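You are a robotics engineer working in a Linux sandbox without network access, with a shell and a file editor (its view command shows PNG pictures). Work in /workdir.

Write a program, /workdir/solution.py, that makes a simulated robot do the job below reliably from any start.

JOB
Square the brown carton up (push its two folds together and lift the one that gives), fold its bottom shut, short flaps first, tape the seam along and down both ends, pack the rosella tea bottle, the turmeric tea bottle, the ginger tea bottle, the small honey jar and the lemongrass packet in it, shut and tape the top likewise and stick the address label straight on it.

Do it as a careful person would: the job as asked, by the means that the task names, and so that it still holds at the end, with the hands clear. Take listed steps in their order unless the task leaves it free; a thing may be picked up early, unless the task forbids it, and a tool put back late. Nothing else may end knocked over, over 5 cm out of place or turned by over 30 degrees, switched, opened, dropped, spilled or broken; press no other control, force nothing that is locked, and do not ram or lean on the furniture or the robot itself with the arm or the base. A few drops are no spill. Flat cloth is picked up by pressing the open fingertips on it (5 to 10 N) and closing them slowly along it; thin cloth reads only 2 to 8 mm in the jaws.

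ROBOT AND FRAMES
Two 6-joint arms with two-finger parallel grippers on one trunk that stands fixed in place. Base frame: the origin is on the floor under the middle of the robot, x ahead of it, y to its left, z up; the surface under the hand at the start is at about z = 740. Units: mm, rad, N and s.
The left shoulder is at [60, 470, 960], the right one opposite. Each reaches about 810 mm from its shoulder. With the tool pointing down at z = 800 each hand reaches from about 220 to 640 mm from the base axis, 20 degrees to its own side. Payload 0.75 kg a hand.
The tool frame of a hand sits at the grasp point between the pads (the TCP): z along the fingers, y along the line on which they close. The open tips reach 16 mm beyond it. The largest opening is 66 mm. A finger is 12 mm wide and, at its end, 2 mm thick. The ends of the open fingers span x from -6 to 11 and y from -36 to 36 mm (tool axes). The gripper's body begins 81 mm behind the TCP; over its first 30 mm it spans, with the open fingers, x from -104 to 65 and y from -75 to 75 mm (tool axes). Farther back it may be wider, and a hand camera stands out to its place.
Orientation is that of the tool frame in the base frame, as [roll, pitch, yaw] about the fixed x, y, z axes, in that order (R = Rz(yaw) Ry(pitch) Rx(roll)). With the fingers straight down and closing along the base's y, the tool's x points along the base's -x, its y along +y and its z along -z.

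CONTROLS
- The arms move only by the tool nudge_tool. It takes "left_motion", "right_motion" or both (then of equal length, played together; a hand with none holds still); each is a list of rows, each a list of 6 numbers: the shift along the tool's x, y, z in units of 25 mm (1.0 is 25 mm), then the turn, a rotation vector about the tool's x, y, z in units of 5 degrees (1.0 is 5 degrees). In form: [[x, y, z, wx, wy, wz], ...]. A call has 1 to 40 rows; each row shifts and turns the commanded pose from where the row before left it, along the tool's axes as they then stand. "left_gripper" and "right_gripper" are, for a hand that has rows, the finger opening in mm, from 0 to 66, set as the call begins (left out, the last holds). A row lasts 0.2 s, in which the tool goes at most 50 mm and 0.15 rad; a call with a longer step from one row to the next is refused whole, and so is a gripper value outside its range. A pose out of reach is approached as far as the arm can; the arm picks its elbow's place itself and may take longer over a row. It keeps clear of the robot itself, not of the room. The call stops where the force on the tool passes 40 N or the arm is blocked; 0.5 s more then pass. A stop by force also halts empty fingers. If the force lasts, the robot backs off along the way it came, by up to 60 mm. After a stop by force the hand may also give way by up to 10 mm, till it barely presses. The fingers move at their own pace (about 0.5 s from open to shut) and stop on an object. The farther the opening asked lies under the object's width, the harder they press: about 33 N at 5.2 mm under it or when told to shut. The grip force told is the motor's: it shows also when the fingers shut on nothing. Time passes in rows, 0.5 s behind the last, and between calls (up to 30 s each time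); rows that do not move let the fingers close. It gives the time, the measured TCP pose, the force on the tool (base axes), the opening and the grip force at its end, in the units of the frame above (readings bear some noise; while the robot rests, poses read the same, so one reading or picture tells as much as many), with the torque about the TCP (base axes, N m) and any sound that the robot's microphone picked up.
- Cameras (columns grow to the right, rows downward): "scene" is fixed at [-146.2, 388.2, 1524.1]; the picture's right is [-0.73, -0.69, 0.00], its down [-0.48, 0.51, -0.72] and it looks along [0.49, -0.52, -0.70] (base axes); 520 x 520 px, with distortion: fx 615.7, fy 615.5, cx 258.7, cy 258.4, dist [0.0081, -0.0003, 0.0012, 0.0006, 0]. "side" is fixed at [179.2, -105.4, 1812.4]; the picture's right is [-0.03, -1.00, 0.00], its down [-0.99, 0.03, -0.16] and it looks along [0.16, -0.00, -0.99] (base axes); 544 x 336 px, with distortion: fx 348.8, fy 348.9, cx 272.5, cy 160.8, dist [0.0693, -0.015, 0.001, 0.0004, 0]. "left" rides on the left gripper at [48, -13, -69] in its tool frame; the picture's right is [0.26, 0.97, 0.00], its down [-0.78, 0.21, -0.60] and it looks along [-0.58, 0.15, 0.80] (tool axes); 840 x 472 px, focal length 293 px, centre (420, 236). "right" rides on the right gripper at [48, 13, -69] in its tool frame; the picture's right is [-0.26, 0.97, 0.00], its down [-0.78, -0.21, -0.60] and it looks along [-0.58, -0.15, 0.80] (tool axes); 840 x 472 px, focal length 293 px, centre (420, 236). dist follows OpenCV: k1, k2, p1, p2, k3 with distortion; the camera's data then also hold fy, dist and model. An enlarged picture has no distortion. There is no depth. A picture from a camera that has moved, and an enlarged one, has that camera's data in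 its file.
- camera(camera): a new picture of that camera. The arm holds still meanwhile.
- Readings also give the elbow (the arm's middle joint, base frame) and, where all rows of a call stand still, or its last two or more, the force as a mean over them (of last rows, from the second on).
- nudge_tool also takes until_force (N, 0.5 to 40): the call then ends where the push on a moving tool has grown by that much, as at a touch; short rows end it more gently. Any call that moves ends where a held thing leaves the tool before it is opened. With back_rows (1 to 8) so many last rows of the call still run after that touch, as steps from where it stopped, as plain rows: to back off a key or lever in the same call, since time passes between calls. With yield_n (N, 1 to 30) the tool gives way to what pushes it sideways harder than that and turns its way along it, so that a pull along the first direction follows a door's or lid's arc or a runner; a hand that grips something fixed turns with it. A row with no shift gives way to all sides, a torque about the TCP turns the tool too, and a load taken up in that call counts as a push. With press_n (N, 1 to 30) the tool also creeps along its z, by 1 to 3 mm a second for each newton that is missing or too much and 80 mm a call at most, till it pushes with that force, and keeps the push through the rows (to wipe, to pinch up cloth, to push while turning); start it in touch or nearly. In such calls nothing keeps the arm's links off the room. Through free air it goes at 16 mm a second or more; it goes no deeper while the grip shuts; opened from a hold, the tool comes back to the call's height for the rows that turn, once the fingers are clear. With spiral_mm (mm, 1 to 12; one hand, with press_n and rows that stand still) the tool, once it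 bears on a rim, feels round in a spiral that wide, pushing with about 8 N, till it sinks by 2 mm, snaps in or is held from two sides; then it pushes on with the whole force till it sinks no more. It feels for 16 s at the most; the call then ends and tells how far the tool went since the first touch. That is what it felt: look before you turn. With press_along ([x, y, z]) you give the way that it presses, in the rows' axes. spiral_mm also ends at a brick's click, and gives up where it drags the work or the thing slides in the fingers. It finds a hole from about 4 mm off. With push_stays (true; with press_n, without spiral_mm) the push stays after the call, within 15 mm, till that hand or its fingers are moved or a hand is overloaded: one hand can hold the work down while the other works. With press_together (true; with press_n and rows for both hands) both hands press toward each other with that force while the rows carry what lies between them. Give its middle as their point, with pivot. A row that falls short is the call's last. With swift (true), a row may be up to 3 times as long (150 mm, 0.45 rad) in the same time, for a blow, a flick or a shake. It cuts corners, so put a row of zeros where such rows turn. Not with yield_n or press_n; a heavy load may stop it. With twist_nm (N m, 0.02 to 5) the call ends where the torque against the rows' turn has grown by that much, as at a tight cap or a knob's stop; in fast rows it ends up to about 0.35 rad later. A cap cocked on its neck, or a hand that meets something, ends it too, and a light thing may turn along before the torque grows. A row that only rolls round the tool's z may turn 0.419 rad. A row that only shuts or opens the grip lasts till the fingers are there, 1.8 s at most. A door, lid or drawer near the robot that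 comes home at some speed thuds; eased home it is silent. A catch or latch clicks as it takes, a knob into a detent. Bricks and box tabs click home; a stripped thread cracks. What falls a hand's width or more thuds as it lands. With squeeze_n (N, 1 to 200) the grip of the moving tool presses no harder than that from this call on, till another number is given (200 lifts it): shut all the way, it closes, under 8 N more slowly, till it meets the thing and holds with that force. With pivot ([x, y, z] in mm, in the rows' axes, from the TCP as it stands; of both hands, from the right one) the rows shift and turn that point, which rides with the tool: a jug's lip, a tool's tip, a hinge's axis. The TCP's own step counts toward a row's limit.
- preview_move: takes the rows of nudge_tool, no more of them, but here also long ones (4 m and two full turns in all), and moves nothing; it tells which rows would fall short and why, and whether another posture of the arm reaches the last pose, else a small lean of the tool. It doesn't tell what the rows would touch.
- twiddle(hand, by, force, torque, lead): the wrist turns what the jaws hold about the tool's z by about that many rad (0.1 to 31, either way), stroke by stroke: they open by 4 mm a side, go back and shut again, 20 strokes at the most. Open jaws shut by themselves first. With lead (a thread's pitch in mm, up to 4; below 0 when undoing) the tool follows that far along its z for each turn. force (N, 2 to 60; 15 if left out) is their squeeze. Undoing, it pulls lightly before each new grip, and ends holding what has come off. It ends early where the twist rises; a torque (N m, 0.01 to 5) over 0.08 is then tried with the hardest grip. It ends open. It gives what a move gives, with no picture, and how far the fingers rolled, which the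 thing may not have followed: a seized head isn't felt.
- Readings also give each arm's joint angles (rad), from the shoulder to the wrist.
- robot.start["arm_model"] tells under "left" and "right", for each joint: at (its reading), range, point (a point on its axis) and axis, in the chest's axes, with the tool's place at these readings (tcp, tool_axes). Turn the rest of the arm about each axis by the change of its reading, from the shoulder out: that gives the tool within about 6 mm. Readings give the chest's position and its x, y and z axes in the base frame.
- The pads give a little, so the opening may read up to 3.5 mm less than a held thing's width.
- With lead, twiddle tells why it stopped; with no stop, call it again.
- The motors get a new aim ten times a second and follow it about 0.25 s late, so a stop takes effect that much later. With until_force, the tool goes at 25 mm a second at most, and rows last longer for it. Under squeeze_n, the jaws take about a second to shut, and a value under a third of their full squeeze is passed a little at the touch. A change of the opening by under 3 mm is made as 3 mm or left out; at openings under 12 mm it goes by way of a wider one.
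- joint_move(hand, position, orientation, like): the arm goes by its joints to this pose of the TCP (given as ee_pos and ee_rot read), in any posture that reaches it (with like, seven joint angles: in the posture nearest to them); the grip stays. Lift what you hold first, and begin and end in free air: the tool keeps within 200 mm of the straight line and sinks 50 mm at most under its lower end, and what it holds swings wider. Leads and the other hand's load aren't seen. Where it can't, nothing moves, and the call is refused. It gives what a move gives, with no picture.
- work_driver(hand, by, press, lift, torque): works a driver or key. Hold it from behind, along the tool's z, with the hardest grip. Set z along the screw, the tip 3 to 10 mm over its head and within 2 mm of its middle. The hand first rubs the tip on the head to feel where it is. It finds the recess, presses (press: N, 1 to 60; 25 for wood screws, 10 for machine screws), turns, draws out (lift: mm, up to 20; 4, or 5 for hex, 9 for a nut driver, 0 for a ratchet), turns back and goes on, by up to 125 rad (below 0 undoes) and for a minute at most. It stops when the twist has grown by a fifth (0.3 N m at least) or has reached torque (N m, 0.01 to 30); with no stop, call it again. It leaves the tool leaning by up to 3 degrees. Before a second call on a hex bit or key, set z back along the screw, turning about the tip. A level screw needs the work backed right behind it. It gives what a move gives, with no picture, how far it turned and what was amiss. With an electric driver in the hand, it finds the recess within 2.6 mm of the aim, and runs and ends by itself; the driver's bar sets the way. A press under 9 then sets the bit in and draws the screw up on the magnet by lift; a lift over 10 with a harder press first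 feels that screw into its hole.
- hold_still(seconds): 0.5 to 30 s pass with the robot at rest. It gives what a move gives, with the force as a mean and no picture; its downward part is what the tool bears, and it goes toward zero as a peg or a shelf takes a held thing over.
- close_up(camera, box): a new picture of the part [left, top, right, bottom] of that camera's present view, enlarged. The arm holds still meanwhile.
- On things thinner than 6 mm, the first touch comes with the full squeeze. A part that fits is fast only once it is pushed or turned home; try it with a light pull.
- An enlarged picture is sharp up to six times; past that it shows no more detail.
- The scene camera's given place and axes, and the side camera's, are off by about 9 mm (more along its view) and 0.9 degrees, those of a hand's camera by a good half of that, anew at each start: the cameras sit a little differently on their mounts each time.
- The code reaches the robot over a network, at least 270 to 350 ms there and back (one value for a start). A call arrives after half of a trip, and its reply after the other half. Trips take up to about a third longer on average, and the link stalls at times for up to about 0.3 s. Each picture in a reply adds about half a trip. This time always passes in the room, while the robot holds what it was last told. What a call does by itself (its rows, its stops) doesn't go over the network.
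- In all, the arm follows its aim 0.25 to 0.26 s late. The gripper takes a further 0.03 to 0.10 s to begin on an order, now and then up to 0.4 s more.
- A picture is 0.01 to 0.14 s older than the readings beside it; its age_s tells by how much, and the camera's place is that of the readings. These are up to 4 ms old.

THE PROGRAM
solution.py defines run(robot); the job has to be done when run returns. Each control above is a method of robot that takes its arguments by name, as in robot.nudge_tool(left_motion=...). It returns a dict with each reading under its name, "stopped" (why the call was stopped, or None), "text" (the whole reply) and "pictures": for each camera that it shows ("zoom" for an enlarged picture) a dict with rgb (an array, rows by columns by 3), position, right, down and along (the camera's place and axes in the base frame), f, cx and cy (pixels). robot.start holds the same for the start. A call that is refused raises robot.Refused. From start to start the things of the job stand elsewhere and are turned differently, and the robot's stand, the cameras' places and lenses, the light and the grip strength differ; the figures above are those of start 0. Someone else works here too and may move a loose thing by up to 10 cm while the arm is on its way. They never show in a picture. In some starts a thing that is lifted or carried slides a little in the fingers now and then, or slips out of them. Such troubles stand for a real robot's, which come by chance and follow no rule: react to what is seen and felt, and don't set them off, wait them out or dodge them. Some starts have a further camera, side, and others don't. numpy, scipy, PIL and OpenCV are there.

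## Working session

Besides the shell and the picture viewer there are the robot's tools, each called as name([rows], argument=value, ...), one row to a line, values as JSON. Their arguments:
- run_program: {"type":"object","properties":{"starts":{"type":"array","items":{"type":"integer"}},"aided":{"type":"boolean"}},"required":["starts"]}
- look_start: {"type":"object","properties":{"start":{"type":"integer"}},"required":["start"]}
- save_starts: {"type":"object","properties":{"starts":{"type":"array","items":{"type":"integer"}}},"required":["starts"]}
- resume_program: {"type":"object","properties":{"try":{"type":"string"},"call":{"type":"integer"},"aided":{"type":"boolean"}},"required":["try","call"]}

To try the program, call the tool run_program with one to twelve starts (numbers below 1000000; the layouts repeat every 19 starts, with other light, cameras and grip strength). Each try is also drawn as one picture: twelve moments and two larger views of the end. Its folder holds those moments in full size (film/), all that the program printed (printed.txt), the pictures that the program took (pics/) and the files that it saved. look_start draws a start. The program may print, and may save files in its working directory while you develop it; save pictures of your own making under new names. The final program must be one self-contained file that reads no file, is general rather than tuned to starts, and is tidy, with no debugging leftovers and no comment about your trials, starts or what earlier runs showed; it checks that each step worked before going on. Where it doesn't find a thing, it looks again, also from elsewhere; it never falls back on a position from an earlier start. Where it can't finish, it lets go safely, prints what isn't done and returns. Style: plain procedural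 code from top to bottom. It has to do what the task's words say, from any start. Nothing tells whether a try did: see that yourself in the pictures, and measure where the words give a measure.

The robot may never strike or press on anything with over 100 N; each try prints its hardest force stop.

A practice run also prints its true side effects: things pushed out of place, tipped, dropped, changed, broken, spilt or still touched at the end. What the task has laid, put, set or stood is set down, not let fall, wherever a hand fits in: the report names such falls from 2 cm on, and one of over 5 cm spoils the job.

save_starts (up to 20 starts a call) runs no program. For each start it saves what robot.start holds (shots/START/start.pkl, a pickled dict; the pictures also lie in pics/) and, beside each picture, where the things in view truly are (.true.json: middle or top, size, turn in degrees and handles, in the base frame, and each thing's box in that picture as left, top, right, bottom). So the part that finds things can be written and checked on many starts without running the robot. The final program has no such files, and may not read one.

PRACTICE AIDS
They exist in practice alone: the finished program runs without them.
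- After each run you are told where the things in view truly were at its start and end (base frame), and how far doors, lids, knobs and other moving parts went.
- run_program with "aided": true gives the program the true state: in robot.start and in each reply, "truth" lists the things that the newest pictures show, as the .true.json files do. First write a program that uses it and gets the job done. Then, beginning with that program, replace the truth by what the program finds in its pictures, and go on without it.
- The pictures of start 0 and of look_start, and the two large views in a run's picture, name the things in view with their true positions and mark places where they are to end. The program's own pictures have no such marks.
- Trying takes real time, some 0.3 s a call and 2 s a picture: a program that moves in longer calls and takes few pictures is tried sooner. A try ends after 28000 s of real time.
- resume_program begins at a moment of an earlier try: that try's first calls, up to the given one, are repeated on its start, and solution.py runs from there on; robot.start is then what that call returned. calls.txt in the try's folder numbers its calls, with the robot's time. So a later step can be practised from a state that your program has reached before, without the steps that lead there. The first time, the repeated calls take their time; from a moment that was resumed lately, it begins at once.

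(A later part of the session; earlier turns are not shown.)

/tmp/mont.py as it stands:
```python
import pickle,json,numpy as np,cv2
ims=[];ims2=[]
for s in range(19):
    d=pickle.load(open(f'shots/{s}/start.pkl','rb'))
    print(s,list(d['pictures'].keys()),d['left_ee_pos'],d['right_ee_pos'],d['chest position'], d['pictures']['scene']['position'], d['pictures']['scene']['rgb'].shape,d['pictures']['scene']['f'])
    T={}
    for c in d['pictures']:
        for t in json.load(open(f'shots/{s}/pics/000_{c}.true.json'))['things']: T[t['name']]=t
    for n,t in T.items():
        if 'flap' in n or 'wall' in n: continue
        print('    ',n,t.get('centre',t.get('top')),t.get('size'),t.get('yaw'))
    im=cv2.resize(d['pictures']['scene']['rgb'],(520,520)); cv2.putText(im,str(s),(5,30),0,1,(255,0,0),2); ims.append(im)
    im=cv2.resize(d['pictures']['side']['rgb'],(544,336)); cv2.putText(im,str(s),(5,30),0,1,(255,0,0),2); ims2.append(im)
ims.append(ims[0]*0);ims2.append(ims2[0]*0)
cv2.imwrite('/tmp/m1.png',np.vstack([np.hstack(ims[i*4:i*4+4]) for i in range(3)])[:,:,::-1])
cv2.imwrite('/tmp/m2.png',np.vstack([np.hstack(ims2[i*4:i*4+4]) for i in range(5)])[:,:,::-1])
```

View /workdir/start0/pics/000_scene.png

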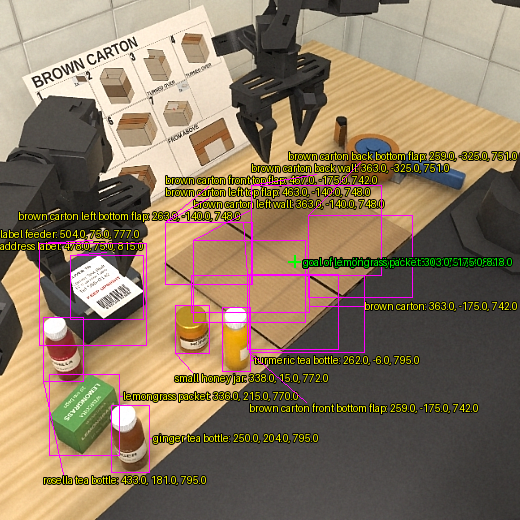

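```bash
cd /workdir && ls runs | tail -30 && cat dev/log && cat dev/mont.py && ls runs/061*/ && ls runs/061*/*.png | head -40; df -h /workdir | tail -1
```

```text
041_start14
042_start14
043_start14
044_start14
045_start14
046_start14
047_start14
048_start14
049_start14
050_start14
051_start14
052_start14
053_start14
054_start14
055_start14
056_start14
057_start14
058_start14
059_start14
060_start14
061_start14
062_start14
063_start14
064_start14
065_start12
065_start3
066_start3
067_start3
068_start3
069_start3
#!/bin/sh
# log [run|-] [start]
r=$1; [ -z "$r" -o "$r" = - ] && r=$(ls /workdir/runs | sort -n | tail -1 | cut -d_ -f1)
for d in /workdir/runs/$(printf %03d $(expr $r + 0))_start${2:-*}; do echo "## $d"; cat $d/log.txt | sed 's/  */ /g; s/\[ /[/g; s/ \]/]/g'; done
#!/usr/bin/env python3
"""mont.py [-c cols] [-w width] [-r run] names... -> /tmp/a.png ; name[:l,t,r,b]"""
import sys,glob,cv2,numpy as np,argparse,os
ap=argparse.ArgumentParser(); ap.add_argument('-c',type=int,default=3); ap.add_argument('-w',type=int,default=500); ap.add_argument('-r',default=None); ap.add_argument('-s',default=None); ap.add_argument('-o',default='/tmp/a.png'); ap.add_argument('n',nargs='*')
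a=ap.parse_args()
runs=sorted(glob.glob('/workdir/runs/*'),key=lambda p:int(os.path.basename(p).split('_')[0]))
num=lambda r:int(os.path.basename(r).split('_')[0])
n0=num(runs[-1]) if a.r is None else int(a.r)
ds=[r for r in runs if num(r)==n0 and (a.s is None or r.endswith('start'+a.s))]; d=ds
ims=[]
for n in a.n or ['*']:
    n,_,box=n.partition(':')
    for f in sorted(glob.glob(n) if n.startswith('/') else sum((glob.glob(f'{d}/{n}.png') for d in ds),[])):
        if f.endswith('film.png') and n=='*': continue
        im=cv2.imread(f)
        if box:
            l,t,r,b=map(int,box.split(',')); im=im[t:b,l:r]
        im=cv2.resize(im,(a.w,round(im.shape[0]*a.w/im.shape[1])),interpolation=cv2.INTER_AREA if im.shape[1]>a.w else cv2.INTER_CUBIC)
        cv2.putText(im,(f.split('start')[-1].split('/')[0]+' ' if len(ds)>1 else '')+os.path.basename(f)[:-4],(4,18),0,.6,(255,255,0),2); ims.append(im)
rows=[]
for i in range(0,len(ims),a.c):
    r=ims[i:i+a.c]; h=max(x.shape[0] for x in r)
    r=[np.pad(x,((0,h-x.shape[0]),(0,0),(0,0))) for x in r]+[np.zeros((h,a.w,3),np.uint8)]*(min(a.c,len(ims))-len(r))
    rows.append(np.hstack(r))
cv2.imwrite(a.o,np.vstack(rows)); print(d,len(ims))
calls.txt
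film
film.png
log.txt
p_ging.json
p_ging.png
p_lemo.json
p_lemo.png
p_rose.json
p_rose.png
p_turm.json
p_turm.png
pics
printed.txt
rec.pkl
s1.json
s1.png
s2.json
s2.png
s3.json
s3.png
solution.py
tmp.json
tmp.png
runs/061_start14/film.png
runs/061_start14/p_ging.png
runs/061_start14/p_lemo.png
runs/061_start14/p_rose.png
runs/061_start14/p_turm.png
runs/061_start14/s1.png
runs/061_start14/s2.png
runs/061_start14/s3.png
runs/061_start14/tmp.png
/dev/vda        252G  3.0G   79G   4% /
```

```bash
cd /workdir/dev && ./mont.py -r 61 -c 3 -w 480 s2 s3 p_lemo p_turm p_ging p_rose && ./log 61 | tail -60
```

```text
['/workdir/runs/061_start14'] 6
grip t=539 |r [282 71 798] e=[-0.4 -1.2 -2.9] F=[-3 -8 2] g=43
 lemongrass packet (array([265.8, 35. , 986.]), 66.8, 20)
in t=556 |r [329 -153 834] e=[-1. -0.8 -1.1] F=[1 0 2] g=43
p_lemo C=[331 -237 807] 155.8/90 bb=90.3 bt=-39.2 fb=90.2 ft=-36.7 rb=90 rw=87.4
set t=559 |r [329 -153 806] e=[-0.6 -0.8 1.7] F=[-1 -1 9] g=43
 lemongrass packet (array([311.4, -145.3, 777.]), -23.1, 0)
 lemongrass packet (array([311.4, -145.3, 777.]), -23.1, 0)
 C=[331 -237 807] 155.8/90 bt=-39.2 ft=-36.7 lw=87.4 rb=90 rw=87.4
 in box [-1.6 55.6 -101.]
 turmeric tea bottle (array([246.6, 177.7, 795.]), -91.2, 0)
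 turmeric tea bottle (array([246.6, 177.7, 795.]), -91.2, 0)
 turmeric tea bottle (array([246.6, 177.7, 795.]), -91.2, 0)
grip t=578 |l [246 177 844] e=[-0.7 -0.2 -1.] F=[0 -1 2] g=29
set t=587 |l [275 50 844] e=[0.1 0.4 0.7] F=[1 -3 7] g=29
 turmeric tea bottle (array([293.3, 63.4, 795.]), -94.2, 0)
 turmeric tea bottle (array([293.3, 63.4, 795.]), -94.2, 0)
 turmeric tea bottle (array([293.3, 63.4, 795.]), -94.2, 0)
grip t=611 |r [295 66 846] e=[1.2 0.9 -2.2] F=[3 6 7] g=28
 turmeric tea bottle (array([280.7, 37.2, 1021.]), -94.2, 1)
in t=627 |r [435 -202 881] e=[-1.6 -1.9 -1.6] F=[0 1 1] g=28
p_turm C=[331 -237 807] 155.8/90 bb=90.3 bt=-39.2 fb=90.2 ft=-36.7 lb=90 lw=87.4
set t=630 |r [437 -201 853] e=[-0. -1.1 1.5] F=[-2 -1 8] g=28
 turmeric tea bottle (array([437.3, -200.5, 803.]), 174.8, 1)
 turmeric tea bottle (array([435.3, -200.5, 803.]), 175.8, 0)
 C=[331 -237 807] 155.8/90 bt=-39.2 fb=90.2 ft=-36.7 lb=90 lw=87.4
 in box [-1.2 -80. -75.]
 ginger tea bottle (array([249.5, 252.8, 795.]), -105.2, 0)
 ginger tea bottle (array([249.5, 252.8, 795.]), -105.2, 0)
 ginger tea bottle (array([249.5, 252.8, 795.]), -105.2, 0)
grip t=648 |l [249 252 844] e=[-0.3 -1.2 -1.] F=[2 -2 1] g=29
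set t=657 |l [275 50 843] e=[-0. -0.1 0.5] F=[1 0 4] g=29
 ginger tea bottle (array([285.5, 55.3, 795.]), -116.2, 0)
 ginger tea bottle (array([285.5, 55.3, 795.]), -116.2, 0)
 ginger tea bottle (array([285.5, 55.3, 795.]), -116.2, 0)
grip t=681 |r [285 57 849] e=[-0.7 0.3 1.] F=[0 -2 5] g=28
 ginger tea bottle (array([275.8, 30.2, 1020.]), -117.2, 2)
in t=694 |r [375 -120 882] e=[-0.2 -1.6 -1.3] F=[1 1 3] g=28
p_ging C=[332 -240 807] 156.8/90 bb=90.2 bt=-39.2 ft=-36.7 lw=87.4 rw=87.4
set t=697 |r [376 -119 853] e=[0.9 -0.5 0.7] F=[-2 -1 6] g=28
 ginger tea bottle (array([377. , -118.4, 799.]), -117.2, 1)
 ginger tea bottle (array([378.1, -119.3, 799.]), -117.2, 0)
 C=[332 -240 807] 156.8/90 bb=90.2 bt=-39.2 ft=-36.7 lw=87.4 rw=87.4
 in box [51.3 5.4 -79.]
 rosella tea bottle (array([419.2, 278.3, 795.]), 113.8, 0)
 rosella tea bottle (array([419.2, 278.3, 795.]), 113.8, 0)
 rosella tea bottle (array([419.2, 278.3, 795.]), 113.8, 0)
grip t=714 |l [419 278 843] e=[-0.5 0. -1.7] F=[0 1 3] g=28
set t=724 |l [274 49 843] e=[-0.7 -0.8 -0.4] F=[1 -1 5] g=28
 rosella tea bottle (array([275.6, 45.2, 795.]), 82.8, 0)
 rosella tea bottle (array([275.6, 45.2, 795.]), 82.8, 0)
 rosella tea bottle (array([275.6, 45.2, 795.]), 82.8, 0)
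grip t=746 |r [279 40 845] e=[0.8 -0.5 -3.3] F=[-2 -4 3] g=28
 rosella tea bottle (array([264.9, 26. , 1025.]), 82.8, 3)
in t=764 |r [345 -229 879] e=[-1.4 1. 0.] F=[0 1 2] g=28
p_rose C=[340 -268 807] 163.8/90 bt=-38.6 fb=90.2 ft=-36.3 lw=87.4 rw=87.4
set t=767 |r [346 -229 849] e=[-0.3 1.9 1.2] F=[-1 0 6] g=28
 rosella tea bottle (array([344.8, -239.8, 800.]), -93.2, 6)
 rosella tea bottle (array([343.9, -246.9, 799.]), -92.2, 0)
 C=[340 -268 807] 163.8/90 bt=-38.6 fb=90.2 ft=-36.3 lb=89.9 lw=87.4 rw=87.4
["rel('right',[0,0,0],grip=min(66,gap('right')+11),rest=4); mv('right',shifted(T,[0,0,1000-z]),step=15); snap('tmp','side'); t=good(n); cs(); print(' ", "t=truth('inside'); yaw=(t['yaw']-90+90)%180-90", "TypeError: 'NoneType' object is not subscriptable"] None
```

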